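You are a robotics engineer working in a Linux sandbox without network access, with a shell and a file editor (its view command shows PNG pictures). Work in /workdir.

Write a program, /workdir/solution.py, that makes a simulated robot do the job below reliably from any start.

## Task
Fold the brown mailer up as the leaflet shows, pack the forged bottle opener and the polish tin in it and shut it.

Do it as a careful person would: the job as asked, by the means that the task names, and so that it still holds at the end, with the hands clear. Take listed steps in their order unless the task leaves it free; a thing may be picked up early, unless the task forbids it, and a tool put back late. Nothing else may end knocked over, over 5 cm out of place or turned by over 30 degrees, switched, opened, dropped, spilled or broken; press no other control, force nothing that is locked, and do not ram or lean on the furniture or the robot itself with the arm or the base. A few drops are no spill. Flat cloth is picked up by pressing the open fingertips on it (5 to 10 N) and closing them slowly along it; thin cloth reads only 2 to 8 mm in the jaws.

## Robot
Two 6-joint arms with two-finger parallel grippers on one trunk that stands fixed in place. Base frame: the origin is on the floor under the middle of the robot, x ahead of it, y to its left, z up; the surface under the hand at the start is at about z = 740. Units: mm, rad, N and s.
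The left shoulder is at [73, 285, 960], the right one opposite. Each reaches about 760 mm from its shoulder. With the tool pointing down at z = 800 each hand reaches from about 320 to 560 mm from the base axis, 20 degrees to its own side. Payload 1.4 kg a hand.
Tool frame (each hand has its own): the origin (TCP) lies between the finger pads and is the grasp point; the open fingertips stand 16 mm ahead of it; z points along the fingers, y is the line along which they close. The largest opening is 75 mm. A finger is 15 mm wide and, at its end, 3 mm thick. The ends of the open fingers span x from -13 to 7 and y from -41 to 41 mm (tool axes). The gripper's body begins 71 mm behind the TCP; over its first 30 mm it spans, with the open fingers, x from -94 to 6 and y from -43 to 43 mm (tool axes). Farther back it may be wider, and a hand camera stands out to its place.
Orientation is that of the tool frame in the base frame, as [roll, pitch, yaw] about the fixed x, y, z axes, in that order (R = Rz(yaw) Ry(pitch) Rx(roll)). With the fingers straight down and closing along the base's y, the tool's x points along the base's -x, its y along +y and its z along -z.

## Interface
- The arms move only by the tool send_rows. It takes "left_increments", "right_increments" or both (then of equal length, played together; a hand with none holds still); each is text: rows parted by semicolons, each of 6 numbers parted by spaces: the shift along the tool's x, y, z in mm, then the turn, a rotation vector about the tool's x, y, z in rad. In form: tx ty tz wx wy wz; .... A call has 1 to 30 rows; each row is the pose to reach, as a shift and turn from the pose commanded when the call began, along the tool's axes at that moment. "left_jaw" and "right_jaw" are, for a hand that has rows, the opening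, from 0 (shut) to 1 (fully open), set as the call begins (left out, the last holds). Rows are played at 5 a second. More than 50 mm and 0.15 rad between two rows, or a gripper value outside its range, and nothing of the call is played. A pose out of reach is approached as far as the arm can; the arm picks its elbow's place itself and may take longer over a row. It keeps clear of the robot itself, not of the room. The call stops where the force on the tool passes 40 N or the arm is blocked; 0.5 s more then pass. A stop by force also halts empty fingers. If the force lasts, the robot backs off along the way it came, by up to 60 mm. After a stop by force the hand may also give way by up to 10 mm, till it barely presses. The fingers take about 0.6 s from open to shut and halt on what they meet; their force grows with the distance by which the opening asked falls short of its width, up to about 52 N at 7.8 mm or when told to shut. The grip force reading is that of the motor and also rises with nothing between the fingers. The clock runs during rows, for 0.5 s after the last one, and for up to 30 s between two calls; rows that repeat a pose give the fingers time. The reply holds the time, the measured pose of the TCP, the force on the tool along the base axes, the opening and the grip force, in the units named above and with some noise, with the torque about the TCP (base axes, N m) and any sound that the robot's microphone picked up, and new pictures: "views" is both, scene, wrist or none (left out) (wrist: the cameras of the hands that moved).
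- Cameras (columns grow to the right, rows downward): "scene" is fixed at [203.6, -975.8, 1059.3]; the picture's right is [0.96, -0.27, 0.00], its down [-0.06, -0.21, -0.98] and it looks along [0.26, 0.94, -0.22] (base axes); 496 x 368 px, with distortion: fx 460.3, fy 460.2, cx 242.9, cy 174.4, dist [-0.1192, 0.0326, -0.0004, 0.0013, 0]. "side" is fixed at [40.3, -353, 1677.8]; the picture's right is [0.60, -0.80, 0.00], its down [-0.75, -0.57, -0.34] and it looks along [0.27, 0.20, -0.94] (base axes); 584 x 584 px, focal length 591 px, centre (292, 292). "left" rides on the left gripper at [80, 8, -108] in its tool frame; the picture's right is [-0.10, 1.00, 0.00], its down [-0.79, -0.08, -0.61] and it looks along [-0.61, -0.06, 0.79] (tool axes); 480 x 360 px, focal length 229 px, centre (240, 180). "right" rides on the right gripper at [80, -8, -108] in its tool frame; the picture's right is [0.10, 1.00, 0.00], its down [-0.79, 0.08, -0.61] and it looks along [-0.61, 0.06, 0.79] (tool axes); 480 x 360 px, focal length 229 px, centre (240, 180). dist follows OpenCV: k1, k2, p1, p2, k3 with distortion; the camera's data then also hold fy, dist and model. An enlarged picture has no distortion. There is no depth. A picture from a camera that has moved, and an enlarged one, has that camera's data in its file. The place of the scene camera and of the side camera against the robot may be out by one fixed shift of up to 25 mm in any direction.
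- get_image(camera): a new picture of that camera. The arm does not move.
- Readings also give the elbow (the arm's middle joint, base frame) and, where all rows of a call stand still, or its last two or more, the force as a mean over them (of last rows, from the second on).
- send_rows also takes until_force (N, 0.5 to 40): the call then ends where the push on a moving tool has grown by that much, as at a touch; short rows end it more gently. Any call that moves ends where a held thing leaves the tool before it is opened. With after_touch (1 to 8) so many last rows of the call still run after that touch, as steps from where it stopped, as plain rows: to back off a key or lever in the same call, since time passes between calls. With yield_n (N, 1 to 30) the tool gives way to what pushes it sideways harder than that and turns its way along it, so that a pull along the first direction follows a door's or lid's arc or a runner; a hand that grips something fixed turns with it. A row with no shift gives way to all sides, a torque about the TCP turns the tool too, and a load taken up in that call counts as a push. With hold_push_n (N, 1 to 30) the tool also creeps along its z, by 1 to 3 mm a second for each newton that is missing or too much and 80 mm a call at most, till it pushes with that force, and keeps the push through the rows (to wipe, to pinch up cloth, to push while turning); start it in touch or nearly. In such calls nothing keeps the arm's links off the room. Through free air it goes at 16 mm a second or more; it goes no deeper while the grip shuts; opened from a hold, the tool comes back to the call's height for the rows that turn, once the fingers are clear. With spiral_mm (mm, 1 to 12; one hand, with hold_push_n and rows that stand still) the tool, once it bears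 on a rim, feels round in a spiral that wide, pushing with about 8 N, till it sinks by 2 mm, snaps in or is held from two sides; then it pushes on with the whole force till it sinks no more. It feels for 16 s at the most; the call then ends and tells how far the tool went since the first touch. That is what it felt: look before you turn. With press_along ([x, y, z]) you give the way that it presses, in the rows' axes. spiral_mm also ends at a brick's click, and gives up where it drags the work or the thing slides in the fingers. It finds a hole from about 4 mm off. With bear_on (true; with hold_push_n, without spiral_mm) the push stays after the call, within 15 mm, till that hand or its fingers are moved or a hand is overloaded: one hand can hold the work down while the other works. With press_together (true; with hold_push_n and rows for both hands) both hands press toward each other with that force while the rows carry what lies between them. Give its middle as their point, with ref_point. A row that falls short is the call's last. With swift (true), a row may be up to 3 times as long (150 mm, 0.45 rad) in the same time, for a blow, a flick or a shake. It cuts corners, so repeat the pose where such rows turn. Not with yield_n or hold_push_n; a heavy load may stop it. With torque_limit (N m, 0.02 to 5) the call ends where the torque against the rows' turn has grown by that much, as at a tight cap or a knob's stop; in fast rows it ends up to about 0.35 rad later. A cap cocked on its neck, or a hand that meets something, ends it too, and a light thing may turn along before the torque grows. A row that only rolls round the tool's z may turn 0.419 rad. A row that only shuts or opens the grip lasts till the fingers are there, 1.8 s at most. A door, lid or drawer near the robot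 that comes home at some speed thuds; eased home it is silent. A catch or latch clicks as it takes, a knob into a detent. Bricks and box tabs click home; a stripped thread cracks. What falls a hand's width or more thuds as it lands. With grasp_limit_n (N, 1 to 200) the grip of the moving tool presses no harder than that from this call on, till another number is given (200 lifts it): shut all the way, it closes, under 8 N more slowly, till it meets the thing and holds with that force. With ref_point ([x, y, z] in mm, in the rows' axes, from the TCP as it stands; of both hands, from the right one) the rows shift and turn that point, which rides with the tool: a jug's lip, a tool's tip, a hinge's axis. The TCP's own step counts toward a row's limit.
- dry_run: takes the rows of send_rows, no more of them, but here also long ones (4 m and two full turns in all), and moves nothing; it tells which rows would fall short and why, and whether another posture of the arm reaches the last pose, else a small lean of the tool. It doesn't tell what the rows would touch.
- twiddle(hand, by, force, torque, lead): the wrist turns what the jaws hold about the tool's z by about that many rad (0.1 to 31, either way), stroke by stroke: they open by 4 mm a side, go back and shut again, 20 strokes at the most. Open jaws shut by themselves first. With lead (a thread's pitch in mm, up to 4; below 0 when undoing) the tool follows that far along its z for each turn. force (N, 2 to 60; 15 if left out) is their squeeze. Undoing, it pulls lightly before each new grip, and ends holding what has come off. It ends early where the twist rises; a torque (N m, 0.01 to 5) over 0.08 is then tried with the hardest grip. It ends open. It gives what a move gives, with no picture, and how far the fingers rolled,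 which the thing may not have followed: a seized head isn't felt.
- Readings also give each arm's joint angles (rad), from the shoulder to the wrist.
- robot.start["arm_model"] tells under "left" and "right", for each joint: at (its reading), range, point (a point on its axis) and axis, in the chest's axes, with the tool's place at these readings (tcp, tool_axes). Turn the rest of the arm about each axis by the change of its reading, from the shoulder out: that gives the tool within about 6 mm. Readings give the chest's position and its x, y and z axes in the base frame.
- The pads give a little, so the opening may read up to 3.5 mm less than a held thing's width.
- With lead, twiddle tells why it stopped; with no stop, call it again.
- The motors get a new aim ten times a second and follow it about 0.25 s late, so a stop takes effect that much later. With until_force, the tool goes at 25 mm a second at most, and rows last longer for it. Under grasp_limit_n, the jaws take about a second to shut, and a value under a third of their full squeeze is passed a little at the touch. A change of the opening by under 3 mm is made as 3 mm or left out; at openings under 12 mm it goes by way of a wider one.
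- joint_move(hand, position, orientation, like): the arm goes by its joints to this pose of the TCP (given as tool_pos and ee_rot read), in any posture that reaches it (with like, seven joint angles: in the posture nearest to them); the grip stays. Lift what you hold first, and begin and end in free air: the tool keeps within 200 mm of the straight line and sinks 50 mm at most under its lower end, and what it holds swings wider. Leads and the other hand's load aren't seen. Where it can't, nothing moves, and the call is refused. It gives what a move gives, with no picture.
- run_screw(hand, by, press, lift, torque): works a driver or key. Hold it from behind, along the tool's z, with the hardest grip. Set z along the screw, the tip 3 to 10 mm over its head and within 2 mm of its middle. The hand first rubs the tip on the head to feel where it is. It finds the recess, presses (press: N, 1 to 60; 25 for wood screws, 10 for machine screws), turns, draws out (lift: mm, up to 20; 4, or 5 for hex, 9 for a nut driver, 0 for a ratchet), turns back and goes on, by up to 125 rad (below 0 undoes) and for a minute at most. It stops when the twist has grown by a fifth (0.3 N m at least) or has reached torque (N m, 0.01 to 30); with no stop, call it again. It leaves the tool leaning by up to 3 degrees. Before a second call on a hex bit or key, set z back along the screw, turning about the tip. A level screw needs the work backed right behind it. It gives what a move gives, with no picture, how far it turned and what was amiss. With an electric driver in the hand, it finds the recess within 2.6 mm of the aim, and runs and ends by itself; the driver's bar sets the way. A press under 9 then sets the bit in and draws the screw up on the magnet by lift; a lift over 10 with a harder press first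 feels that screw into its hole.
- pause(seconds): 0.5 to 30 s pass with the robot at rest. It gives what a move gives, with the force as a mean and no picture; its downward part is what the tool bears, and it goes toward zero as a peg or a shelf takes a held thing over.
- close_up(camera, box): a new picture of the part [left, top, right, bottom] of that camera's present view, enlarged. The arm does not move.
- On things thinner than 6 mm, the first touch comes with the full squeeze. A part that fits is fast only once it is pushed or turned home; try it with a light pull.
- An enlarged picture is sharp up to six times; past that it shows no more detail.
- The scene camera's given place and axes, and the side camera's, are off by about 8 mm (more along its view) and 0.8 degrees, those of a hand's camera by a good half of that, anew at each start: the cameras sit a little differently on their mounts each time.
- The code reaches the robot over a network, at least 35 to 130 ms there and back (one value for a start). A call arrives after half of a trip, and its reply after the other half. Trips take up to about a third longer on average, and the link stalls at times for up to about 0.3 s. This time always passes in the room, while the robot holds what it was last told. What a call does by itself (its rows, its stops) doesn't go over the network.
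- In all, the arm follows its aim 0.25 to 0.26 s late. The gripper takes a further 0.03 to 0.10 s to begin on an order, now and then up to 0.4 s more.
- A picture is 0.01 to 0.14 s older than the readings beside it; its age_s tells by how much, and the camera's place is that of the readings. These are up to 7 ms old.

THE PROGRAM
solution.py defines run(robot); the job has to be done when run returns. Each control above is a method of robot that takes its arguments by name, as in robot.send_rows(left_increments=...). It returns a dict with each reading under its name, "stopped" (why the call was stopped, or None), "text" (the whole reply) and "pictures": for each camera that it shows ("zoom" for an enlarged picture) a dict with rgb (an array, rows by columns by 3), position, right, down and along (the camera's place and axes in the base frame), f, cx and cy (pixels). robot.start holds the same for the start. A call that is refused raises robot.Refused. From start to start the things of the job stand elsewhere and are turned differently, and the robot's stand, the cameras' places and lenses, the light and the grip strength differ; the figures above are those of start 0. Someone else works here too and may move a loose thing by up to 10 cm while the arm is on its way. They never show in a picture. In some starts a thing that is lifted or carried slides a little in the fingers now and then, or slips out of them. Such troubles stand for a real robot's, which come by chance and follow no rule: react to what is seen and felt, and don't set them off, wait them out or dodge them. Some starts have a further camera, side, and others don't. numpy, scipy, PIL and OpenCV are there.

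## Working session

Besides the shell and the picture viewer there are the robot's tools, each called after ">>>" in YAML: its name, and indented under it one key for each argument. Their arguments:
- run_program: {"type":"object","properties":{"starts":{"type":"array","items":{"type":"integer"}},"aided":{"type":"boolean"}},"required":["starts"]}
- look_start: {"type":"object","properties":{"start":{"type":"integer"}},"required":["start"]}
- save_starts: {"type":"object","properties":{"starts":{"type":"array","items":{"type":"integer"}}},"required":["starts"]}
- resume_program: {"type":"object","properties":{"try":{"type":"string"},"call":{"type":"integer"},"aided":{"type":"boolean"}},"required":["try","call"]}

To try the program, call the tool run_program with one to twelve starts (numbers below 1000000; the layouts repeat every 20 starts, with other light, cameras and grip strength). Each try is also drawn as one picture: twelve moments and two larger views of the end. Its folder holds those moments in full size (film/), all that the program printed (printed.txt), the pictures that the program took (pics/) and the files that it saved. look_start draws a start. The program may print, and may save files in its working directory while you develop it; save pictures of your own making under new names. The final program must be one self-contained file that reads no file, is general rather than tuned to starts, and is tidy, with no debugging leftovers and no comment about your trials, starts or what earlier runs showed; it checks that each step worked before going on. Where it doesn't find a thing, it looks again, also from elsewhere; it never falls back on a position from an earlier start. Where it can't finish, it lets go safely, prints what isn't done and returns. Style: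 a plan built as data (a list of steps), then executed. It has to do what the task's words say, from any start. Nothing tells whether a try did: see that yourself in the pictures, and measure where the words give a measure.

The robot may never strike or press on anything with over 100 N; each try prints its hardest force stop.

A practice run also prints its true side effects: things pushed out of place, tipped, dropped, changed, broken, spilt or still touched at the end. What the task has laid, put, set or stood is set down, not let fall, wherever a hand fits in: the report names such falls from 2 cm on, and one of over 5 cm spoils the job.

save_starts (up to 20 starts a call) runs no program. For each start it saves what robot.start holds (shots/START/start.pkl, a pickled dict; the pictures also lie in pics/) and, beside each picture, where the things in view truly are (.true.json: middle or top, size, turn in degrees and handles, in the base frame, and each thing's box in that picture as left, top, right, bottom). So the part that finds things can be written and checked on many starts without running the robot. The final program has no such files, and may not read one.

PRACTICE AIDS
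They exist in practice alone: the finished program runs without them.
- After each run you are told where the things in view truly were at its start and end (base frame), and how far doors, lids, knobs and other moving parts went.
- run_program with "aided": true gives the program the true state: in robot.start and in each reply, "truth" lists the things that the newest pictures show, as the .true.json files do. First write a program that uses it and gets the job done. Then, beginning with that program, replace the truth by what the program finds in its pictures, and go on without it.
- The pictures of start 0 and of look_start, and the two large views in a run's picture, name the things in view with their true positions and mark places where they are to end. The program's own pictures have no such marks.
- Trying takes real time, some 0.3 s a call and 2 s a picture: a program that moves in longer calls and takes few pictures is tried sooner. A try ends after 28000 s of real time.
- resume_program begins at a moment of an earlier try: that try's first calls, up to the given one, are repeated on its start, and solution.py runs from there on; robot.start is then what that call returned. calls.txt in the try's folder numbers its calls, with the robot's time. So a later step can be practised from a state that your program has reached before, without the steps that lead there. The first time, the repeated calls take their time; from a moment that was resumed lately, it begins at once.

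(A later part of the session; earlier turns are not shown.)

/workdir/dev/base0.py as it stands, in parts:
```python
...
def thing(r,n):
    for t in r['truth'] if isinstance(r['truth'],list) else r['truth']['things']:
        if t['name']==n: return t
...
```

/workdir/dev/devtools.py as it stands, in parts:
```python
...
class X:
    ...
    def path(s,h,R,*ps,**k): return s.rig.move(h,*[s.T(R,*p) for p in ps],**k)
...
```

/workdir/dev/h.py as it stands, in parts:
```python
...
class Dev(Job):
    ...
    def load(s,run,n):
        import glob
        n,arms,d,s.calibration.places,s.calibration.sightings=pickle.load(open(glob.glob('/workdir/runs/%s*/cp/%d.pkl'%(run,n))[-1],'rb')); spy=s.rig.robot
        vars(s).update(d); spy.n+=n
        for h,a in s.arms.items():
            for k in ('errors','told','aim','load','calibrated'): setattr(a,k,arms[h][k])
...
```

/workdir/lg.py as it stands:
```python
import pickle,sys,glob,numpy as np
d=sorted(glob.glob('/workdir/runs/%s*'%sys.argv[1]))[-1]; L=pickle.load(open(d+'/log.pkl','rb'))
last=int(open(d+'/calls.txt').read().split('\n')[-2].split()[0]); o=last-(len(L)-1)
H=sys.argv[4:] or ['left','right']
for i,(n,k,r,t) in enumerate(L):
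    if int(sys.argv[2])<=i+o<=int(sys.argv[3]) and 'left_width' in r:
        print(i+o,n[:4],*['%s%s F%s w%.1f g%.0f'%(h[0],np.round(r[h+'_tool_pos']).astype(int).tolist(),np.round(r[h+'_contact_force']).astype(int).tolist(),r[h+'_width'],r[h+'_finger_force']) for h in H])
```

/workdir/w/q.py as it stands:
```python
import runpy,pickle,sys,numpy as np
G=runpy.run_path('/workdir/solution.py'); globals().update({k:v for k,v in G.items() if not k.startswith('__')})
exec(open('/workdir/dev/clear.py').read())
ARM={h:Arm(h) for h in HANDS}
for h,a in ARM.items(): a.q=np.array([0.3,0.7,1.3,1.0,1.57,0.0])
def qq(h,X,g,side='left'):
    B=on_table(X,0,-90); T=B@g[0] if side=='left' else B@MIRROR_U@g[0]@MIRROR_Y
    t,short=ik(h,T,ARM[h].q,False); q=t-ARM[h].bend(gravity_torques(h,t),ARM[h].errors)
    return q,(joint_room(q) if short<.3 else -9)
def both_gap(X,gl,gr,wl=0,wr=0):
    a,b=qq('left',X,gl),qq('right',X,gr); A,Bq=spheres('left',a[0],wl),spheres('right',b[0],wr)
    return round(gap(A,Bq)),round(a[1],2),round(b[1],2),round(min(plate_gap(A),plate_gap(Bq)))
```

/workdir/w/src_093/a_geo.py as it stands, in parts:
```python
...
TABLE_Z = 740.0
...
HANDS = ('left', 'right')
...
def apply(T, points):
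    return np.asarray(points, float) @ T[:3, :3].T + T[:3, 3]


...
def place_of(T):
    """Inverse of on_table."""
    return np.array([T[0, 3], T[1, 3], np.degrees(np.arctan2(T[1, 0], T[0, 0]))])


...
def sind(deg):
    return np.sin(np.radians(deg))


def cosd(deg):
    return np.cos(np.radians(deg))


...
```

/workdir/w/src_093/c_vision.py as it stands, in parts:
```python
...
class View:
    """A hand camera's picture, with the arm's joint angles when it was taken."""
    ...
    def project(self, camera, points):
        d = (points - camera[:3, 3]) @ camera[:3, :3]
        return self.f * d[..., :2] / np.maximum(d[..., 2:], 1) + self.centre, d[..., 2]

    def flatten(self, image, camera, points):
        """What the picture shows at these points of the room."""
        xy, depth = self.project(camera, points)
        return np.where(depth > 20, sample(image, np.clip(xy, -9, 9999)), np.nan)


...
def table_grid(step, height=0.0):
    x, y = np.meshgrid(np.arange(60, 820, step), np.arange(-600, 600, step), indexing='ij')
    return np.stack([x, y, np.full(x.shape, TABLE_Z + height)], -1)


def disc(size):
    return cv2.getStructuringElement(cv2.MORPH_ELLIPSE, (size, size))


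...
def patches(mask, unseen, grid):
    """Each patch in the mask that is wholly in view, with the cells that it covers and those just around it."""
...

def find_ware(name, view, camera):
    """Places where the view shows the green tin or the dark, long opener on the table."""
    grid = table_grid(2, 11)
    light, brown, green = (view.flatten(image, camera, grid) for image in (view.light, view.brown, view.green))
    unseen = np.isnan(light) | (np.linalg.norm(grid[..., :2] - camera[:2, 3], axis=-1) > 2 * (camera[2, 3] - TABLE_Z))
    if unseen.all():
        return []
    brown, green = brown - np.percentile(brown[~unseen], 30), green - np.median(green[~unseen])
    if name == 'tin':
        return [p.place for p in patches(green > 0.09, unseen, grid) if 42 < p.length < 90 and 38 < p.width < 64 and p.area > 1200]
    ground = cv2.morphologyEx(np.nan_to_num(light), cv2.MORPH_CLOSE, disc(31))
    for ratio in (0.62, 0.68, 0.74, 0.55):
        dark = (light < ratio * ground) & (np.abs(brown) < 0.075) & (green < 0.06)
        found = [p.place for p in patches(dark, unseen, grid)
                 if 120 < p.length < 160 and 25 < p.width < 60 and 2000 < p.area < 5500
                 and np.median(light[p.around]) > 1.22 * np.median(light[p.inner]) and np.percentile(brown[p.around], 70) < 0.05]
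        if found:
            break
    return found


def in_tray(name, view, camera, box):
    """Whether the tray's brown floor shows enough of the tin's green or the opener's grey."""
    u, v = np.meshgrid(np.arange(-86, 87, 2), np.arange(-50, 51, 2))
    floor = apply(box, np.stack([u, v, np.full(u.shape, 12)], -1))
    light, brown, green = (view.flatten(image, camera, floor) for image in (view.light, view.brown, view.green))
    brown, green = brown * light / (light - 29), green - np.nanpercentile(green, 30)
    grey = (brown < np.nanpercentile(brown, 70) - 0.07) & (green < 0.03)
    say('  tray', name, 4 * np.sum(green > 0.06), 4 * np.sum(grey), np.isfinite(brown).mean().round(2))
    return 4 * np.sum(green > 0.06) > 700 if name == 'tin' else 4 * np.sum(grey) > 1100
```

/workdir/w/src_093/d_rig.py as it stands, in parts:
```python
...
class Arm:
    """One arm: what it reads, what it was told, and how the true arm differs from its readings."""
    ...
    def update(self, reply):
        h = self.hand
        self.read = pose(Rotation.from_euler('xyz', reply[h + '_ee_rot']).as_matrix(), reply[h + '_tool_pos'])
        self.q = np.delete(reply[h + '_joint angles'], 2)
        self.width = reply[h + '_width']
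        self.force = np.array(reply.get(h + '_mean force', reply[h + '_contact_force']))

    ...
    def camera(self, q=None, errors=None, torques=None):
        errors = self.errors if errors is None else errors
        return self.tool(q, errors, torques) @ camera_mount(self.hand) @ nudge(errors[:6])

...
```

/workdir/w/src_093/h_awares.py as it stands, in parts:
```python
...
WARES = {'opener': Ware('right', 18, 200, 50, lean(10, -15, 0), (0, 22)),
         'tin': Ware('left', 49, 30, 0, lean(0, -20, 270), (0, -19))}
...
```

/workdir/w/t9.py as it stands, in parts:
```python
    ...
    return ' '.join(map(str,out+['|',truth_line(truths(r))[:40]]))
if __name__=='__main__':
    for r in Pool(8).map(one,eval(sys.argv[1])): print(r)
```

View /workdir/w/o.png

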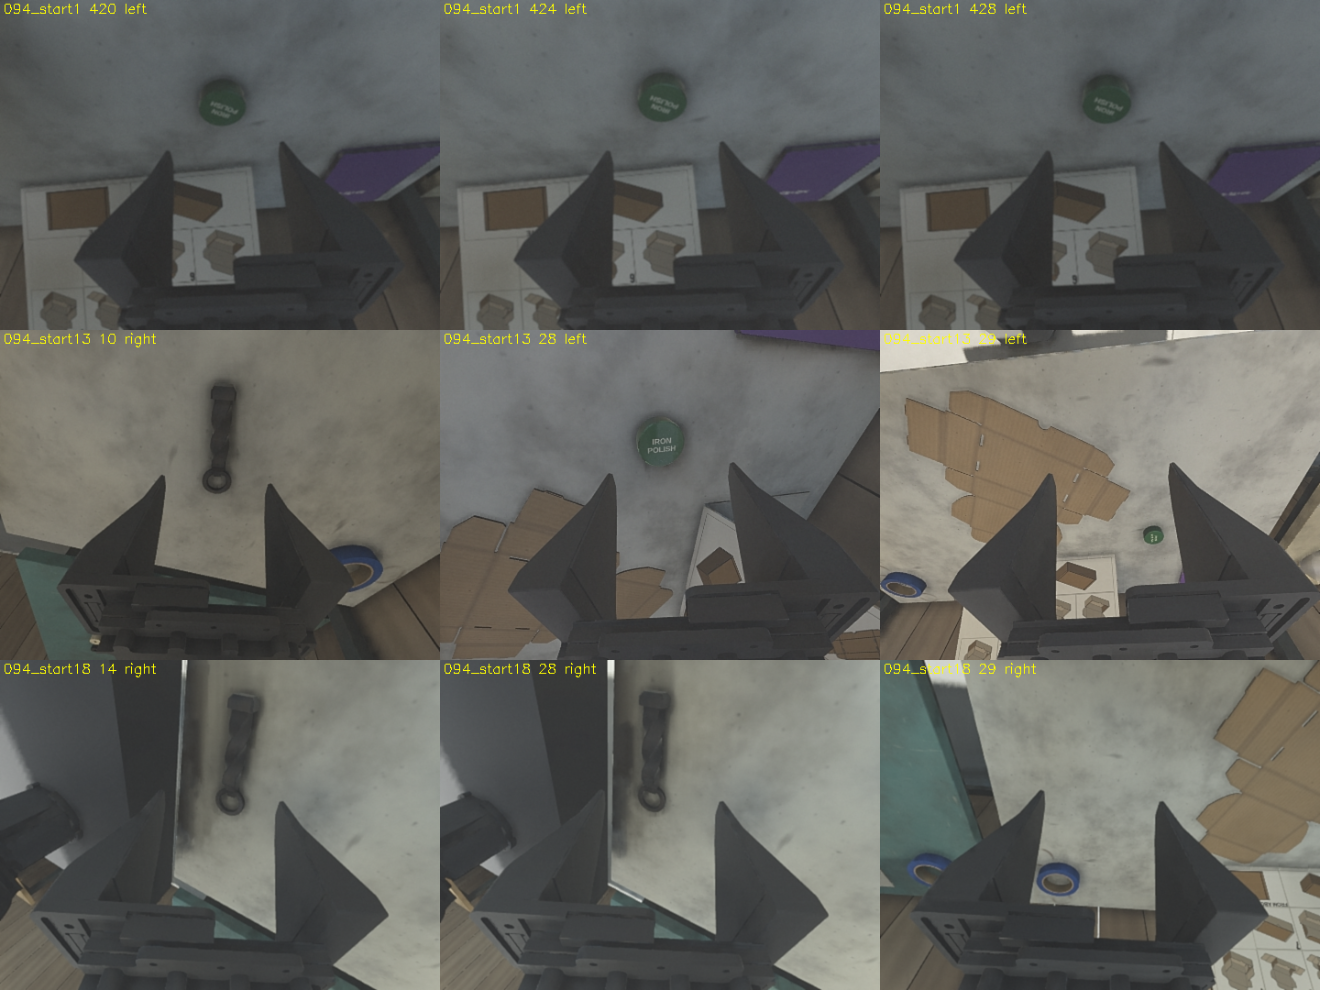

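```bash
cd /workdir && sed -n 1,75p src/c_vision.py; sed -n 1358,1362p runs/094_start18/solution.py 2>/dev/null || sed -n 1358,1362p solution.py; python3 lg.py 094_start18 14 24 right
```

```text
# ---------------------------------------------------------------- pictures

def camera_pose(picture):
    return pose(np.array([picture['right'], picture['down'], picture['along']]).T, picture['position'])


def sample(image, xy):
    """Image values at these pixels; NaN outside."""
    flat = xy.reshape(-1, xy.shape[-2], 2).astype(np.float32)
    values = cv2.remap(image, flat, None, cv2.INTER_LINEAR, borderMode=cv2.BORDER_CONSTANT, borderValue=np.nan)
    return values.reshape(xy.shape[:-1])


class View:
    """A hand camera's picture, with the arm's joint angles when it was taken."""

    def __init__(self, arm, picture):
        self.hand, self.q = arm.hand, arm.q
        self.f, self.centre = picture['f'], np.array([picture['cx'], picture['cy']]) - 0.5
        rgb = cv2.GaussianBlur(picture['rgb'].astype(np.float32), (0, 0), 0.8)
        r, g, b = np.moveaxis(rgb, -1, 0)
        self.light = np.where(self.hand_mask(arm, r.shape), np.nan, r + g + b + 30).astype(np.float32)
        self.brown, self.green = (r - b) / self.light, (2 * g - r - b) / self.light
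        self.red = (self.brown - np.nanpercentile(self.brown, 30)) * self.light

    def hand_mask(self, arm, shape):
        """The pixels that the gripper itself may cover."""
        mask, mount = np.zeros(shape, np.uint8), camera_mount(arm.hand) @ nudge(arm.errors[:6])
        for part in gripper_parts(arm.width)[:5]:
            hull = cv2.convexHull(self.project(mount, part)[0].round().astype(np.int32))
            cv2.fillConvexPoly(mask, hull, 1)
        return cv2.dilate(mask, disc(13 if arm.calibrated else 35)) > 0

    def project(self, camera, points):
        d = (points - camera[:3, 3]) @ camera[:3, :3]
        return self.f * d[..., :2] / np.maximum(d[..., 2:], 1) + self.centre, d[..., 2]

    def flatten(self, image, camera, points):
        """What the picture shows at these points of the room."""
        xy, depth = self.project(camera, points)
        return np.where(depth > 20, sample(image, np.clip(xy, -9, 9999)), np.nan)


def camera_mount(hand):
    s = SIDE[hand]
    axes = np.array([[-0.0974 * s, 0.9952, 0], [-0.787, -0.077 * s, -0.6122], [-0.6093, -0.0596 * s, 0.7907]])
    return pose(Rotation.from_matrix(axes.T).as_matrix(), (80, 8 * s, -108))


def gripper_parts(width):
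    """Corner points of the gripper's convex parts in the tool frame: fingers, body, motor, camera."""
    def slab(x0, x1, y0, y1, z):
        return [(x, y, z) for x in (x0, x1) for y in (y0, y1)]
    w = width / 2
    parts = []
    for s in (1, -1):
        tip, waist = slab(-7, 6.5, s * w, s * (w + 2.5), 16), slab(-28, 7, s * w, s * (w + 7.5), -7)
        parts += [tip + waist, waist + slab(-62, 7, s * w, s * (w + 27), -42) + slab(-75, 7, s * w, s * (w + 27), -62)]
    parts.append(slab(-94, 7, -46, 46, -58) + slab(-94, 7, -46, 46, -80))
    parts.append(slab(-92, -14, -31, 31, -80) + slab(-76, -14, -31, 31, -200))
    parts.append(slab(70, 102, -22, 22, -100) + slab(70, 102, -22, 22, -134))
    return [np.array(part, float) for part in parts]


def table_grid(step, height=0.0):
    x, y = np.meshgrid(np.arange(60, 820, step), np.arange(-600, 600, step), indexing='ij')
    return np.stack([x, y, np.full(x.shape, TABLE_Z + height)], -1)


def disc(size):
    return cv2.getStructuringElement(cv2.MORPH_ELLIPSE, (size, size))


def table_tint(brown):
    """Brownness of the bare table and of the card, from values that hold both."""
    rig.move({hand: [grip_at(R, start, 0, opening)]}, rest=0)
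    for width in (ware.width + 19, ware.width + 9):
        rig.move({hand: [(grip_at(R, start, 0, width)[0], -UP)]}, {hand: width}, rest=2)
    rig.move({hand: [grip_at(R, start, 0, ware.width)]}, {hand: 0}, rest=6, grasp_limit_n=ware.newtons)
    rig.still_jaws(hand)
14 send r[234, -213, 857] F[-1, -1, 0] w75.1 g0
15 send r[209, -223, 800] F[-1, 1, 1] w47.9 g0
16 send r[207, -223, 779] F[1, 0, 2] w47.9 g0
17 send r[213, -226, 766] F[-1, 0, 5] w47.9 g0
18 send r[207, -225, 769] F[2, 0, -2] w47.9 g0
19 send r[208, -225, 767] F[0, 0, 0] w37.1 g0
20 send r[208, -225, 765] F[-1, 0, 1] w26.9 g0
21 send r[195, -222, 775] F[2, 0, 1] w0.0 g44
22 send r[195, -222, 775] F[2, 0, 2] w0.0 g43
23 send r[195, -222, 775] F[1, 1, 2] w0.0 g43
24 send r[195, -222, 775] F[2, 0, 2] w0.0 g43
```

```bash
cd /workdir && cat w/t9.py | head -30; cat > w/t10.py <<'E'
import sys,pickle,glob,numpy as np
sys.path.insert(0,'/workdir')
src=''.join(open(f).read() for f in sorted(glob.glob('/workdir/src/[a-h]_*.py')))
exec(src); say=lambda *a:None
np.set_printoptions(suppress=True,precision=2,linewidth=170)
def errs(run,i):
    cps=sorted(int(f.split('/')[-1][:-4]) for f in glob.glob('/workdir/runs/%s/cp/*.pkl'%run))
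    n=max([c for c in cps if c<=i] or cps[:1]); return pickle.load(open('/workdir/runs/%s/cp/%d.pkl'%(run,n),'rb'))
def view_of(run,L,i,h):
    arm=Arm(h); cp=errs(run,i); arm.errors=cp[1][h]['errors']; arm.calibrated=True; arm.update(L[i][2]); v=View(arm,L[i][2]['pictures'][h]); return v,arm.camera(),cp
if __name__=='__main__':
  for run,i,name in eval(sys.argv[1]):
    L=pickle.load(open('/workdir/runs/%s/log.pkl'%run,'rb')); h=WARES[name].hand; view,camera,cp=view_of(run,L,i,h)
    grid = table_grid(2, 11)
    light, brown, green = (view.flatten(image, camera, grid) for image in (view.light, view.brown, view.green))
    unseen = np.isnan(light) | (np.linalg.norm(grid[..., :2] - camera[:2, 3], axis=-1) > 2 * (camera[2, 3] - TABLE_Z))
    brown, green = brown - np.percentile(brown[~unseen], 30), green - np.median(green[~unseen])
    print(run,i,[place_of(T) for T in find_ware(name,view,camera)])
    if name=='tin':
        for th in (.09,.07,.05): print('  ',th,[(place_of(p.place)[:2].round(),round(p.length),round(p.width),p.area,np.median(green[p.inner]).round(3)) for p in patches(green>th,unseen,grid)])
    else:
        ground = cv2.morphologyEx(np.nan_to_num(light), cv2.MORPH_CLOSE, disc(31))
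        for ratio in (0.62, 0.68, 0.74, 0.55,.48):
            dark = (light < ratio * ground) & (np.abs(brown) < 0.075) & (green < 0.06)
            print('  ',ratio,[(place_of(p.place).round(),round(p.length),round(p.width),p.area,(np.median(light[p.around])/np.median(light[p.inner])).round(2),np.percentile(brown[p.around], 70).round(3)) for p in patches(dark,unseen,grid)])
E
python3 w/t10.py "[('094_start1',420,'tin'),('094_start1',424,'tin'),('094_start1',428,'tin'),('094_start13',28,'tin'),('094_start13',29,'tin'),('094_start18',14,'opener'),('094_start18',28,'opener')]"
```

```text
"""Offline: redo looks of a run with the present tracker."""
exec(open('/workdir/w/q.py').read())
import glob,time
from multiprocessing import Pool
def one(a):
    run,k=a; d=glob.glob('/workdir/runs/%s'%run)[-1]; L=pickle.load(open(d+'/log.pkl','rb')); K=pickle.load(open(d+'/looks.pkl','rb'))
    n,box,angles,locked,loose,err=K[k]; job=Job.__new__(Job); job.angles={'floor':0.,**angles}; job.locked=locked
    for h in HANDS:
        if h+' outer' not in locked:
            s=job.angles[h+' rim']+job.angles[h+' inner']
            if s>35: job.angles[h+' rim'],job.angles[h+' inner']=s*.53,s*.47
    i=next(i for i in range(n,len(L)) if 'left' in (L[i][2].get('pictures') or {})); r=L[i][2]; arms={h:Arm(h) for h in HANDS}
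    for h,a in arms.items(): a.errors=err[h]; a.calibrated=True; a.update(r)
    views=[View(arms[h],r['pictures'][h]) for h in HANDS]; cams=[arms[h].camera() for h in HANDS]; out=[run,k]
    for far,g in product((False,True),job.guesses(loose)):
        s=Sighting(views,cams,box,g,locked).fit(loose,far); out+=['%.2f'%s.share,place_of(s.box).round(),'fl%.0f b%.0f'%(s.angles['floor'],s.angles['back'])]
    return ' '.join(map(str,out+['|',truth_line(truths(r))[:40]]))
if __name__=='__main__':
    for r in Pool(8).map(one,eval(sys.argv[1])): print(r)
094_start1 420 []
   0.09 [(array([618., 227.]), 44, 45, 1140, np.float32(0.103))]
   0.07 [(array([618., 227.]), 48, 47, 1564, np.float32(0.094))]
   0.05 [(array([616., 228.]), 53, 48, 2084, np.float32(0.081))]
094_start1 424 []
   0.09 [(array([618., 227.]), 45, 45, 1184, np.float32(0.103))]
   0.07 [(array([617., 227.]), 50, 47, 1568, np.float32(0.096))]
   0.05 [(array([616., 228.]), 52, 48, 2092, np.float32(0.083))]
094_start1 428 [array([617.17, 226.84, -41.15])]
   0.09 [(array([617., 227.]), 45, 44, 1208, np.float32(0.105))]
   0.07 [(array([617., 227.]), 48, 47, 1600, np.float32(0.096))]
   0.05 [(array([615., 227.]), 54, 48, 2100, np.float32(0.083))]
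094_start13 28 []
   0.09 []
   0.07 [(array([631., 394.]), 48, 44, 1356, np.float32(0.082))]
   0.05 [(array([631., 392.]), 51, 49, 1944, np.float32(0.071))]
094_start13 29 [array([635.03, 393.05,   0.85])]
   0.09 [(array([635., 393.]), 50, 46, 1880, np.float32(0.118))]
   0.07 [(array([635., 393.]), 54, 46, 2120, np.float32(0.096))]
   0.05 [(array([633., 393.]), 62, 48, 2436, np.float32(0.076))]
094_start18 14 [array([ 202.07, -227.49,  -86.04])]
   0.62 []
   0.68 [(array([ 202., -227.,  -86.]), 121, 35, 2476, np.float32(1.32), np.float32(0.016))]
   0.74 [(array([ 202., -227.,  -86.]), 124, 35, 3256, np.float32(1.36), np.float32(0.019))]
   0.55 []
   0.48 []
094_start18 28 []
   0.62 []
   0.68 [(array([ 145., -301.,   91.]), 91, 15, 976, np.float32(1.19), np.float32(0.003))]
   0.74 [(array([ 147., -251.,   91.]), 197, 23, 3020, np.float32(1.27), np.float32(0.014)), (array([ 185., -197.,  -82.]), 68, 30, 1184, np.float32(1.3), np.float32(0.017)), (array([ 194., -266.,   83.]), 45, 32, 696, np.float32(1.34), np.float32(0.015))]
   0.55 []
   0.48 []
```

```bash
cd /workdir && python3 - <<'E'
import re
s=open('src/c_vision.py').read()
old=s[s.index("    if name == 'tin':\n        return [p.place"):s.index("def in_tray")]
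new='''    if name == 'tin':
        finds = ([p.place for p in patches(green > least, unseen, grid) if 44 < p.length < 90 and 42 < p.width < 64
                  and p.area > max(1400, 0.6 * p.length * p.width) and np.median(green[p.inner]) > 1.3 * least]
                 for least in (0.09, 0.07, 0.055, 0.045))
    else:
        shade = light / cv2.morphologyEx(np.nan_to_num(light, nan=1), cv2.MORPH_CLOSE, disc(31))
        finds = ([p.place for p in patches((shade < most) & (np.abs(brown) < 0.075) & (green < 0.06), unseen, grid)
                  if 118 < p.length < 160 and 25 < p.width < 60 and 2000 < p.area < 5500
                  and np.median(light[p.around]) > 1.2 * np.median(light[p.inner]) and np.percentile(brown[p.around], 70) < 0.05]
                 for most in (0.62, 0.68, 0.74, 0.55, 0.78, 0.82))
    return next(filter(None, finds), [])


'''
open('w/old_find.py','w').write(s[s.index("def find_ware"):s.index("def in_tray")].replace('def find_ware','def old_find'))
open('src/c_vision.py','w').write(s.replace(old,new))
E
cat > w/t11.py <<'E'
exec(open('/workdir/w/t10.py').read().split("if __name__")[0]); exec(open('/workdir/w/old_find.py').read())
from multiprocessing import Pool
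import os
def one(run):
    try: L=pickle.load(open('/workdir/runs/%s/log.pkl'%run,'rb'))
    except Exception: return []
    if not glob.glob('/workdir/runs/%s/cp/*.pkl'%run) or 'left_joint angles' not in L[0][2] or not (L[0][2].get('pictures') or {}).get('scene'): return []
    out=[]; T={}
    for i,(n,k,r,tag) in enumerate(L):
        for t in r.get('truth') or []:
            if t['name'] in('polish tin','forged bottle opener'): T[t['name'].split()[-1]]=np.array(t['centre'])
        if i<7 or not r.get('truth'): continue
        for h in HANDS:
            if h not in (r.get('pictures') or {}): continue
            if 'look' in tag and i%3: continue
            view,camera,cp=view_of(run,L,i,h); off=cp[2]['off']
            if off is None: continue
            for name in WARES:
                if name not in T: continue
                p=apply(off,T[name])[:2]; res=[]
                for f in (old_find,find_ware):
                    F=f(name,view,camera); d=[np.linalg.norm(x[:2,3]-p) for x in F]; res.append((min(d) if d else None,sum(x>30 for x in d)))
                out.append((run,i,h,tag,name,res))
    return out
runs=[d.split('/')[-1] for d in sorted(glob.glob('/workdir/runs/0[89]*'))]
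R=sum(Pool(8).map(one,runs,1),[])
pickle.dump(R,open('/workdir/w/t11.pkl','wb'))
for name in WARES:
    for k in (0,1):
        X=[r[5][k] for r in R if r[4]==name]; print(name,k,len(X),'hits',sum(x[0] is not None and x[0]<30 for x in X),'false',sum(x[1] for x in X),'err',np.percentile([x[0] for x in X if x[0] is not None and x[0]<30],(50,90,100)))
print([r[:5] for r in R if r[5][1][1]][:20])
print('hover misses',[(r[0],r[1],r[4]) for r in R if r[3][:6] in('park '+r[4][0],'pack '+r[4][0]) and 'look' not in r[3] and r[2]==WARES[r[4]].hand and r[5][1][0] is None][:40])
print('lost',[r[:5] for r in R if r[5][0][0] is not None and r[5][1][0] is None][:10])
E
time python3 w/t11.py 2>&1 | tail -12 | cut -c1-1500
```

```text
opener 0 1842 hits 216 false 6 err [ 3.85  6.97 19.27]
opener 1 1842 hits 227 false 18 err [ 3.88  7.49 19.63]
tin 0 1842 hits 218 false 0 err [ 6.86 12.   20.  ]
tin 1 1842 hits 263 false 0 err [ 6.04 12.7  18.83]
[('091_start1', 50, 'right', 'calibrate', 'opener'), ('091_start1', 186, 'right', 'crease_back_ear r look', 'opener'), ('091_start11', 429, 'right', 'roll_first_side look', 'opener'), ('091_start19', 51, 'right', 'calibrate', 'opener'), ('091_start3', 330, 'right', 'roll_first_side look', 'opener'), ('093_start0', 11, 'left', 'locate t', 'opener'), ('093_start0', 29, 'left', 'locate t', 'opener'), ('093_start0', 49, 'left', 'calibrate', 'opener'), ('093_start0', 435, 'right', 'raise_back look', 'opener'), ('093_start1', 34, 'right', 'calibrate', 'opener'), ('093_start1', 141, 'right', 'crease_back_ear l look', 'opener'), ('094_start1', 8, 'left', 'locate t', 'opener'), ('094_start1', 34, 'right', 'calibrate', 'opener'), ('094_start1', 449, 'left', 'locate t', 'opener'), ('094_start11', 457, 'right', 'locate o', 'opener'), ('094_start12', 436, 'right',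 'locate o', 'opener'), ('094_start13', 115, 'left', 'park t', 'opener'), ('094_start3', 357, 'right', 'roll_second_side look', 'opener')]
hover misses [('080_start14', 305, 'opener'), ('080_start14', 306, 'opener'), ('080_start14', 307, 'opener'), ('080_start14', 308, 'opener'), ('080_start14', 309, 'opener'), ('080_start14', 310, 'opener'), ('080_start14', 314, 'opener'), ('080_start14', 315, 'opener'), ('080_start14', 316, 'opener'), ('080_start14', 317, 'opener'), ('080_start14', 318, 'opener'), ('080_start14', 319, 'opener'), ('080_start14', 323, 'opener'), ('080_start14', 324, 'opener'), ('080_start14', 325, 'opener'), ('080_start14', 326, 'opener'), ('080_start14', 327, 'opener'), ('080_start14', 328, 'opener'), ('082_start19', 30, 'opener'), ('082_start2', 307, 'opener'), ('082_start2', 324, 'tin'), ('082_start8', 25, 'opener'), ('091_start8', 31, 'tin'), ('091_start8', 32, 'tin'), ('091_start8', 34, 'tin'), ('091_start8', 35, 'tin'), ('091_start8', 37, 'tin'), ('091_start8', 38, 'tin'), ('091_start8', 40, 'tin'), ('091_start8', 41, 'tin'), ('091_start8', 47, 'tin'), ('091_start8', 48, 'tin'), ('091_start8', 50, 'tin'), ('091_start8', 51, 'tin'), ('091_start8', 53, 'tin'), ('091_start8', 54, 'tin'), ('091_start8', 56, 'tin'), ('091_start8', 57, 'tin'), ('091_start8', 63, 'tin'), ('091_start8', 64, 'tin')]
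lost []
real	3m52.781s
user	7m9.737s
sys	0m4.799s
```

```bash
cd /workdir && cat > w/t12.py <<'E'
exec(open('/workdir/w/t10.py').read().split("if __name__")[0])
ims=[]
for run,i,h,name in eval(sys.argv[1]):
    L=pickle.load(open('/workdir/runs/%s/log.pkl'%run,'rb')); view,camera,cp=view_of(run,L,i,h)
    im=L[i][2]['pictures'][h]['rgb'][:,:,::-1].copy()
    for T in find_ware(name,view,camera):
        cv2.circle(im,tuple(view.project(camera,T[:3,3]+(0,0,10))[0].astype(int)),22,(0,0,255),1)
    cv2.putText(im,'%s %d %s'%(run,i,name),(3,14),0,.5,(0,255,255),1); ims.append(cv2.resize(im,(360,270)))
while len(ims)%4: ims.append(ims[0]*0)
cv2.imwrite('/workdir/w/o.png',np.vstack([np.hstack(ims[i:i+4]) for i in range(0,len(ims),4)]))
E
python3 w/t12.py "[('091_start1',50,'right','opener'),('091_start1',186,'right','opener'),('091_start11',429,'right','opener'),('093_start0',11,'left','opener'),('094_start11',457,'right','opener'),('094_start12',436,'right','opener'),('094_start3',357,'right','opener'),('080_start14',305,'right','opener'),('082_start19',30,'right','opener'),('082_start2',307,'right','opener'),('091_start8',31,'left','tin'),('094_start18',28,'right','opener')]"
```

```text
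(no output)
```

View /workdir/w/o.png

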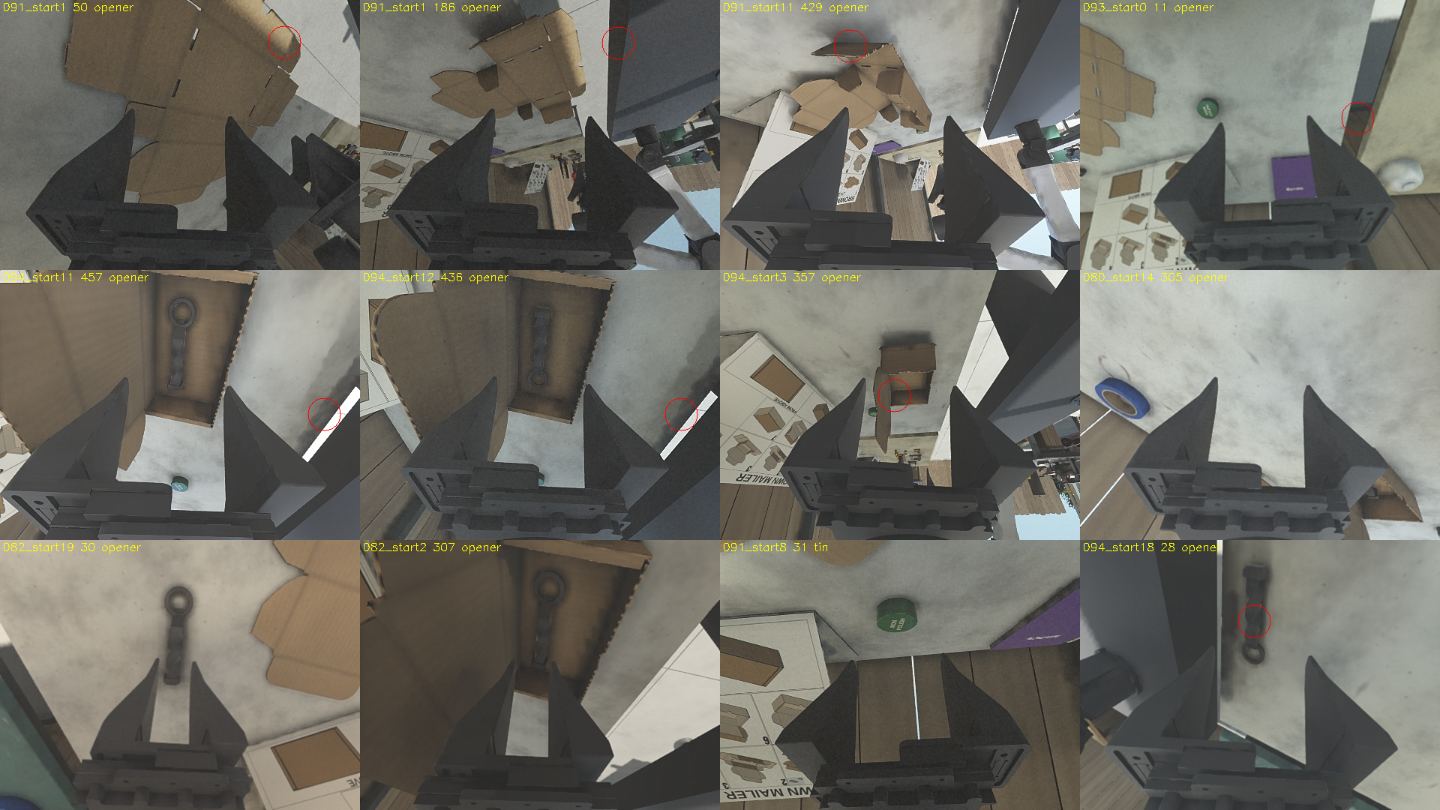

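```bash
cd /workdir && python3 w/t10.py "[('091_start8',31,'tin'),('091_start8',32,'tin'),('091_start8',34,'tin')]"; cat > w/t13.py <<'E'
exec(open('/workdir/w/t10.py').read().split("if __name__")[0])
from multiprocessing import Pool
R=pickle.load(open('/workdir/w/t11.pkl','rb'))
from collections import defaultdict
G=defaultdict(list)
for r in R:
    if r[4]=='opener' and r[5][1][0] is not None: G[r[0]].append(r)
def ring(view,camera,place):
    centres=np.array([(s*a,b,4) for s in(-1,1) for a in range(38,62,2) for b in range(-8,9,2)])
    circle=np.array([(cosd(a),sind(a),0) for a in range(0,360,30)])
    hole,rim=(view.flatten(view.light,camera,apply(place,centres[:,None]+r*circle)) for r in(3,14))
    return np.nanmax(hole.mean(1)/np.percentile(rim,85,axis=1))
def one(run):
    L=pickle.load(open('/workdir/runs/%s/log.pkl'%run,'rb')); out=[]
    for r in G[run]:
        view,camera,cp=view_of(run,L,r[1],r[2])
        F=find_ware('opener',view,camera)
        if len(F)==1: out.append((r[5][1][1],round(float(ring(view,camera,F[0])),2),int(np.linalg.norm(camera[:3,3]-F[0][:3,3])),run,r[1],r[3][:6]))
    return out
O=sum(Pool(8).map(one,list(G),1),[])
print('true',np.percentile([o[1] for o in O if not o[0]],(0,2,5,10,25,50,75)),sorted(o[1:] for o in O if not o[0])[:14]); print('false',sorted(o[1:3] for o in O if o[0]))
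E
python3 w/t13.py 2>&1 | tail -3
```

```text
091_start8 31 []
   0.09 []
   0.07 []
   0.05 []
091_start8 32 []
   0.09 []
   0.07 []
   0.05 []
091_start8 34 []
   0.09 []
   0.07 []
   0.05 []
true [0.75 0.81 1.16 1.27 1.36 1.41 1.49] [(0.75, 382, '094_start6', 390, 'roll_f'), (0.79, 372, '082_start6', 360, 'roll_f'), (0.79, 385, '080_start6', 297, 'crease'), (0.8, 382, '082_start8', 28, 'locate'), (0.81, 380, '082_start6', 288, 'roll_f'), (0.81, 386, '080_start6', 312, 'crease'), (0.84, 382, '082_start6', 246, 'crease'), (0.93, 490, '093_start0', 10, 'locate'), (1.01, 317, '080_start6', 140, 'calibr'), (1.08, 420, '093_start8', 71, 'calibr'), (1.11, 319, '094_start6', 77, 'calibr'), (1.16, 493, '080_start8', 12, 'park o'), (1.17, 419, '094_start8', 96, 'calibr'), (1.22, 494, '080_start8', 36, 'park o')]
false [(0.83, 381), (0.93, 362), (0.93, 423), (0.94, 396), (0.95, 587), (0.96, 380), (0.98, 353), (0.99, 358), (1.0, 308), (1.0, 331), (1.0, 387), (1.01, 353), (1.01, 354), (1.01, 354), (1.01, 424), (1.01, 436), (1.02, 492), (1.02, 493)]
```

```bash
cd /workdir && python3 - <<'E'
s=open('src/c_vision.py').read()
s=s.replace('''def find_ware(name, view, camera):''','''def has_ring(view, camera, place):
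    """Whether the table shows through a ring at either end of a long thing."""
    centres = np.array([(s * a, b, 4) for s in (-1, 1) for a in range(38, 62, 2) for b in range(-8, 9, 2)])
    circle = np.array([(cosd(a), sind(a), 0) for a in range(0, 360, 30)])
    hole, ring = (view.flatten(view.light, camera, apply(place, centres[:, None] + r * circle)) for r in (3, 14))
    return np.any(hole.mean(1) > 1.08 * np.percentile(ring, 85, axis=1))


def find_ware(name, view, camera):''')
s=s.replace('''                  and np.median(light[p.around]) > 1.2 * np.median(light[p.inner]) and np.percentile(brown[p.around], 70) < 0.05]''','''                  and np.median(light[p.around]) > 1.2 * np.median(light[p.inner]) and has_ring(view, camera, p.place)]''')
open('src/c_vision.py','w').write(s)
E
time python3 w/t11.py 2>&1 | tail -12 | cut -c1-900
```

```text
opener 0 1842 hits 216 false 6 err [ 3.85  6.97 19.27]
opener 1 1842 hits 217 false 5 err [ 3.78  6.73 18.29]
tin 0 1842 hits 218 false 0 err [ 6.86 12.   20.  ]
tin 1 1842 hits 263 false 0 err [ 6.04 12.7  18.83]
[('080_start6', 240, 'right', 'lift_back_ear r look', 'opener'), ('080_start6', 252, 'right', 'crease_back_ear r look', 'opener'), ('091_start3', 114, 'right', 'crease_rim r look', 'opener'), ('094_start6', 186, 'right', 'crease_back_ear l look', 'opener'), ('094_start6', 543, 'left', 'crease_wing r look', 'opener')]
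hover misses [('080_start14', 305, 'opener'), ('080_start14', 306, 'opener'), ('080_start14', 307, 'opener'), ('080_start14', 308, 'opener'), ('080_start14', 309, 'opener'), ('080_start14', 310, 'opener'), ('080_start14', 314, 'opener'), ('080_start14', 315, 'opener'), ('080_start14', 316, 'opener'), ('080_start14', 317, 'opener'), ('080_start14', 318, 'opener'), ('080_start14', 319, 'opener'), ('080_start14', 323, 'opener'), ('080_start14', 324, 'opener'), ('080_start14', 325, 'opener'), ('080_start14', 326, 'opener'), ('080_start14', 327, 'opener'), ('080_start14', 328, 'opener'), ('082_start19', 30, 'opener'), ('082_start2', 307, 'opener'), ('082_start2', 324, 'tin'), ('082_start8', 25, 'opener'), ('091_start8', 31, 'tin'), ('091_start8', 32, 'tin'), ('091_start8', 34, 'tin'), ('091_start8', 35, 'tin'), ('091_start8', 37, 'tin'), ('091_start8', 38, 'tin'), ('091_start8', 40, 'tin'), (
lost [('080_start6', 140, 'right', 'calibrate', 'opener'), ('080_start6', 297, 'right', 'crease_front_ear l look', 'opener'), ('080_start6', 312, 'right', 'crease_front_ear r look', 'opener'), ('082_start6', 288, 'right', 'roll_first_side look', 'opener'), ('082_start6', 360, 'right', 'roll_first_side look', 'opener'), ('091_start1', 186, 'right', 'crease_back_ear r look', 'opener'), ('093_start0', 10, 'right', 'locate o', 'opener'), ('093_start0', 49, 'left', 'calibrate', 'opener'), ('093_start1', 34, 'right', 'calibrate', 'opener'), ('093_start8', 71, 'right', 'calibrate', 'opener')]
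real	3m52.707s
user	7m22.185s
sys	0m2.824s
```

```bash
cd /workdir && sed -i 's/and has_ring(view, camera, p.place)\]/and np.percentile(brown[p.around], 70) < 0.05\n                  and has_ring(view, camera, p.place)]/' src/c_vision.py && cat rt.py rd.py | head -50; python3 rd.py "094_start0 094_start9" 30 | cut -c1-170
```

```text
import re,sys,glob
for d in sorted(glob.glob('runs/%s*'%sys.argv[1])):
    row=[]
    for l in open(d+'/say.txt'):
        w=l.split()
        if not w: continue
        if w[0] in sys.argv[2].split() and 'outer' in l:
            hands=[h for h in re.findall(r'([lr])\[([^\]]*)\]\[([^\]]*)\](\d+)',l) if abs(int(h[1].split()[1]))<25 and abs(int(h[1].split()[0]))>50]
            if not hands: continue
            h=hands[0]; S=h[0].upper(); g=lambda k:(re.search(r'\b'+k+r' (-?\d+)',l) or [0,'-'])[1]
            if w[0] in('eased','down','pinched'): row.append(w[0][0]+g(S+'rim')+('(%s)'%h[3] if int(h[3])>11 else ''))
            else: row.append('%s:%s/%s/%s%s'%(w[0][:2],g(S+'outer'),g(S+'rim'),g(S+'inner'),'E' if max(int(g(S+e+' ear').replace('-','0')) for e in('front','back'))>96 else ''))
        elif 'click' in l and row: row.append('CLICK')
        elif w[0] in('OK','NOT') and 'roll' in w[1]: print(d[-7:].strip('_sta'),w[1][5],*row,w[0]); row=[]
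import re,sys
for run in sys.argv[1].split():
    print('==',run); n=0
    for l in open(f'runs/{run}/say.txt'):
        w=l.split()
        if not w: continue
        if w[0] in('80','open','upright','narrow','over','45','65','pinched','eased','down','held','creased','seated') or (len(sys.argv)>3 and w[0] in sys.argv[3].split()):
            if 'outer' not in l and 'rim' not in l: continue
            hands=re.findall(r'([lr])\[([^\]]*)\]\[([^\]]*)\](\d+)',l)
            hands=[h for h in hands if abs(int(h[1].split()[1]))<25 and abs(int(h[1].split()[0]))>50]
            if not hands: continue
            h=hands[0]; S=h[0].upper()
            g=lambda k:(re.search(r'\b'+k+r' (-?\d+)',l) or [0,'-'])[1]
            print('  %-8s%s[%s][%s]%s o%s r%s i%s ears %s %s f%s b%s'%(w[0],h[0],' '.join(h[1].split()),' '.join(h[2].split()),h[3],g(S+'outer'),g(S+'rim'),g(S+'inner'),g(S+'front ear'),g(S+'back ear'),g('front'),g('back')))
            n+=1
        elif 'roll' in l or 'seat' in l or 'click' in l:
            print(re.sub(r'\s+',' ',re.sub(r"\['.*|err \[[^]]*\]|the force on the tool passed its limit at|\(the read.*",'',l))[:150]); n+=1
        if n>=int(sys.argv[2]): break
== 094_start0
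  80      l[-84 -6 77][1 -1 0]0 o80 r41 i26 ears 89 90 f83 b90
  open    l[-165 -6 47][0 1 -1]48 o40 r32 i23 ears 89 90 f83 b90
  upright l[-84 -8 57][4 0 0]48 o90 r38 i26 ears 90 90 f83 b90
  narrow  l[-90 -7 58][1 -1 -1]22 o90 r42 i27 ears 90 90 f83 b90
  creased l[-92 -4 52][0 -3 -8]22 o84 r79 i38 ears 89 90 f83 b90
  45      l[-86 -4 47][4 3 -7]22 o88 r92 i42 ears 89 90 f84 b90
  65      l[-83 -1 24][2 4 -11]23 o90 r98 i60 ears 91 91 f86 b90
  pinched l[-90 -2 22][3 5 -14]9 o90 r74 i106 ears 90 90 f84 b90
  eased   l[-92 -8 14][-1 0 0]9 o90 r78 i102 ears 90 90 f84 b90
  down    l[-91 -8 14][1 5 -13]9 o90 r79 i102 ears 90 90 f84 b90
 ~~ 319 heard: click, click 
  pinched l[-93 -6 17][0 1 -3]9 o90 r80 i101 ears 90 90 f86 b90
  eased   l[-94 -10 13][-2 -1 0]10 o90 r80 i100 ears 90 90 f88 b90
  down    l[-93 -8 10][1 1 -5]10 o90 r80 i100 ears 90 90 f88 b90
OK roll_first_side #0 n=331 t=715 0.73 [384. -12. -90.] Router -6/0 Rrim 39/29 
OK seat l #0 n=340 t=733 0.72 [384. -12. -90.] Lrim 84/91 Linner 96/88 Rrim 39/29 
  80      r[83 -7 75][-2 2 -1]0 o85 r36 i23 ears 89 90 f88 b89
  open    r[166 -6 46][-1 0 -1]48 o43 r30 i22 ears 89 90 f88 b90
  upright r[84 -9 57][-5 0 -2]48 o90 r38 i26 ears 90 90 f88 b89
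  narrow  r[92 -6 57][-5 -2 -1]21 o90 r50 i30 ears 90 90 f88 b89
  creased r[92 -3 52][-3 -1 -11]21 o90 r75 i38 ears 90 90 f88 b90
  45      r[89 -5 42][-4 2 -7]21 o90 r99 i42 ears 90 90 f88 b90
  65      r[87 -4 17][-1 -2 -5]21 o90 r85 i79 ears 90 90 f88 b90
  pinched r[93 -3 16][-1 1 -7]8 o90 r71 i109 ears 90 90 f87 b90
  eased   r[94 -11 10][0 1 1]9 o90 r76 i104 ears 90 90 f88 b90
  down    r[94 -12 6][1 0 -5]9 o90 r80 i100 ears 90 90 f88 b90
 ~~ 372 heard: click, click 
  pinched r[94 -9 14][-1 1 -1]8 o90 r81 i100 ears 90 90 f88 b90
  eased   r[94 -11 11][0 1 -1]10 o90 r81 i99 ears 90 90 f89 b90
  down    r[94 -10 9][0 0 -5]9 o90 r82 i99 ears 90 90 f89 b90
== 094_start9
  80      l[-84 -7 77][1 1 0]0 o83 r37 i22 ears 89 90 f83 b90
  open    l[-165 -6 48][1 1 -1]48 o42 r29 i19 ears 89 90 f83 b90
  upright l[-84 -8 58][4 0 -3]48 o90 r38 i23 ears 90 90 f83 b90
  narrow  l[-89 -8 59][0 -1 -1]22 o88 r39 i23 ears 89 90 f83 b90
  creased l[-90 -6 50][1 -1 -9]22 o82 r77 i33 ears 90 90 f83 b91
  45      l[-81 -6 50][7 2 -14]22 o91 r76 i33 ears 106 107 f85 b91
 TROUBLE roll_first_side 291 row 1 steps farther than a row can; nothing moved 
NOT roll_first_side #0 n=302 t=668 0.71 [385. -29. -86.] back 48/48 Lwing 5/-1 Louter 50/50 Lrim 53/48 Linner 29/33 
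  open    l[-165 -7 46][1 1 -2]48 o50 r48 i33 ears 87 86 f82 b90
  upright l[-85 -8 55][5 2 -3]48 o90 r48 i34 ears 90 90 f82 b89
  narrow  l[-92 -7 55][0 -1 -1]22 o86 r49 i34 ears 89 90 f82 b89
  creased l[-92 -6 51][0 0 -8]22 o82 r72 i41 ears 90 90 f82 b89
  45      l[-81 -6 49][7 3 -13]23 o91 r68 i50 ears 105 109 f85 b89
  65      l[-81 4 20][0 0 0]22 o89 r91 i71 ears 89 89 f84 b90
  pinched l[-88 3 18][0 -1 -7]8 o90 r73 i107 ears 90 90 f84 b88
  eased   l[-94 -10 11][-1 -1 0]13 o90 r80 i100 ears 90 90 f83 b88
 ~~ 329 heard: click, click 
  down    l[-93 -10 6][1 2 -2]10 o90 r81 i99 ears 90 90 f88 b88
OK roll_first_side #1 n=337 t=716 0.77 [386. -29. -86.] 
OK seat l #0 n=345 t=732 0.78 [386. -29. -87.] Lrim 84/92 Linner 96/87 
  80      r[84 -7 78][-1 0 1]0 o84 r36 i20 ears 89 89 f88 b88
  open    r[164 -6 48][-1 0 -1]48 o42 r30 i18 ears 89 89 f88 b88
  upright r[84 -7 56][-5 5 -7]48 o90 r40 i23 ears 90 90 f88 b88
  narrow  r[93 -4 56][-2 0 -2]22 o90 r46 i25 ears 90 90 f88 b88
  creased r[93 0 51][-1 -1 -9]23 o89 r72 i30 ears 89 90 f88 b88
  45      r[89 -3 43][-3 1 -6]22 o90 r99 i34 ears 90 90 f88 b88
  65      r[86 -1 23][-4 4 -12]23 o90 r99 i59 ears 90 90 f88 b88
  pinched r[88 -1 22][-6 6 -18]18 o90 r83 i81 ears 90 90 f88 b88
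NOT roll_second_side #0 n=377 t=785 0.65 [387. -28. -87.] Lrim 84/92 Linner 96/87 Router 50/52 Rrim 50/54 Rinner 44/40 
  open    r[165 -5 47][1 3 -3]48 o52 r54 i40 ears 89 89 f88 b88
```

```bash
cd /workdir && grep -n -B3 -A3 "TROUBLE bring_home\|TROUBLE drag" runs/094_start0/say.txt runs/094_start8/say.txt | cut -c1-230 | sed -E 's/the force on the tool passed its limit at//;s/\(the readings[^[]*//'; grep -h "40 N" runs/094*/say.txt | grep TROUBLE | sed -E 's/the force on the tool passed its limit at//;s/\(the readings[^[]*//' | cut -c1-170
```

```text
runs/094_start8/say.txt-9-OK  locate t #0 n=57 t=113 tin [380. 420. -40.] true [378.0, 419.0, 750.0] -155.0 0
runs/094_start8/say.txt-10-    lag [ 2. -0.  1.  2. -4. -9.] [-14. -13.  -0.  -6.  -5.  -8.]
runs/094_start8/say.txt-11-  !! 64 stopped in row 4 (right hand):  40 N (the reading []
runs/094_start8/say.txt:12:  TROUBLE bring_home 64 stopped in row 4 (right hand):  40 N ['bring_home:1472', 'drag_blank:1510']
runs/094_start8/say.txt-13-NOT bring_home #0 n=73 t=142 0.86 [349.  62. -68.] err [0.4 0.3 0.2]
runs/094_start8/say.txt-14-    lag [  3.  -2.   1.   2.  -4. -11.] [-17. -12.  -1.  -7.  -4.  -6.]
runs/094_start8/say.txt-15-    lag [ -1.   5.   2.   2.  -2. -12.] [-15.  -7.  -1. -10.  -5.  -5.]
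  TROUBLE park o 21 stopped in row 2 (right hand):  40 N ['park:1389', 'pick_up:1361']
  TROUBLE roll_second_side 323 stopped in row 2 (left hand):  40 N ['roll_second_side:1825', 'roll:1747', 'move:997']
  TROUBLE roll_second_side 345 stopped in row 2 (left hand):  40 N ['roll_second_side:1825', 'roll:1747', 'move:997']
  TROUBLE bring_home 64 stopped in row 4 (right hand):  40 N ['bring_home:1472', 'drag_blank:1510']
```

```bash
cd /workdir && python3 lg.py 094_start8 58 66; python3 - <<'E'
import pickle,numpy as np
L=pickle.load(open('/workdir/runs/094_start8/log.pkl','rb'))
np.set_printoptions(precision=2,suppress=True)
for i in (62,63,64): print(i,np.array(L[i][2]['right_joint angles']),L[i][2]['right_elbow'])
print(L[64][2]['text'][:600]); print(L[64][1]['right_increments'])
E
tail -8 runs/094_start8/printed.txt
```

```text
58 send l[276, 254, 819] F[1, -2, 1] w0.0 g44 r[332, -329, 1014] F[0, -1, 0] w75.1 g0
59 send l[275, 254, 819] F[1, 1, 1] w0.0 g44 r[470, -46, 828] F[-6, -5, 0] w0.0 g44
60 send l[274, 254, 766] F[-1, 0, 3] w0.0 g44 r[470, -44, 777] F[-1, 0, 1] w0.0 g45
61 send l[274, 253, 758] F[-2, 0, 10] w0.0 g45 r[467, -44, 764] F[5, 4, 6] w0.0 g44
62 send l[274, 253, 758] F[2, 0, 11] w0.0 g44 r[466, -44, 762] F[-2, 0, 12] w0.0 g44
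63 send l[280, 239, 758] F[-3, 3, 10] w0.0 g44 r[428, -80, 761] F[2, 5, 14] w0.0 g44
64 send l[282, 236, 759] F[1, -1, 0] w0.0 g44 r[411, -98, 764] F[2, 1, 3] w0.0 g0
65 send l[283, 234, 759] F[1, -1, 0] w0.0 g45 r[410, -98, 764] F[-1, 0, 2] w0.0 g0
66 send l[284, 232, 759] F[-1, 1, 1] w10.0 g0 r[410, -98, 764] F[0, -1, 2] w0.0 g0
62 [ 0.64  1.07  0.    1.08  0.94  1.58 -1.01] [260.8, -149.1, 1087.0]
63 [ 0.62  0.84  0.    1.52  0.68  1.58 -0.89] [236.0, -174.0, 1136.1]
64 [ 0.61  0.74  0.    1.71  0.56  1.58 -0.86] [220.9, -187.0, 1155.9]
t: 125.8
left_tool_pos: [281.5, 235.6, 759.0]
left_ee_rot: [-3.098, -0.063, 1.964]
left_contact_force: [0.9, -1.2, 0.1]
left_moment: [0.07, 0.0, 0.02]
left_width: 0.0
left_finger_force: 43.8
left_joint angles: [0.422, 0.429, 0.0, 2.323, 0.464, 1.583, -0.754]
left_elbow: [178.9, 246.9, 1200.1]
right_tool_pos: [410.6, -98.1, 763.9]
right_ee_rot: [-3.032, 0.075, -1.665]
right_contact_force: [1.6, 0.6, 3.3]
right_moment: [0.03, 0.01, 0.01]
right_width: 0.0
right_finger_force: 0.0
right_joint angles: [0.611, 0.737, 0.0, 1.714, 0.56, 1.585, -0.862]
right_elbow: [220.9, -187.0, 1155.9]
left joints al
12.532 12.002 0.081 -0.00007 -0.00008 0.01991; 24.872 23.732 0.098 0.00081 -0.00073 0.03979; 35.286 34.652 0.233 0.00145 -0.00134 0.07957; 45.385 45.571 0.372 0.00210 -0.00194 0.11935; 55.170 56.477 0.518 0.00275 -0.00253 0.15913; 55.170 56.477 0.518 0.00275 -0.00253 0.15913
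```

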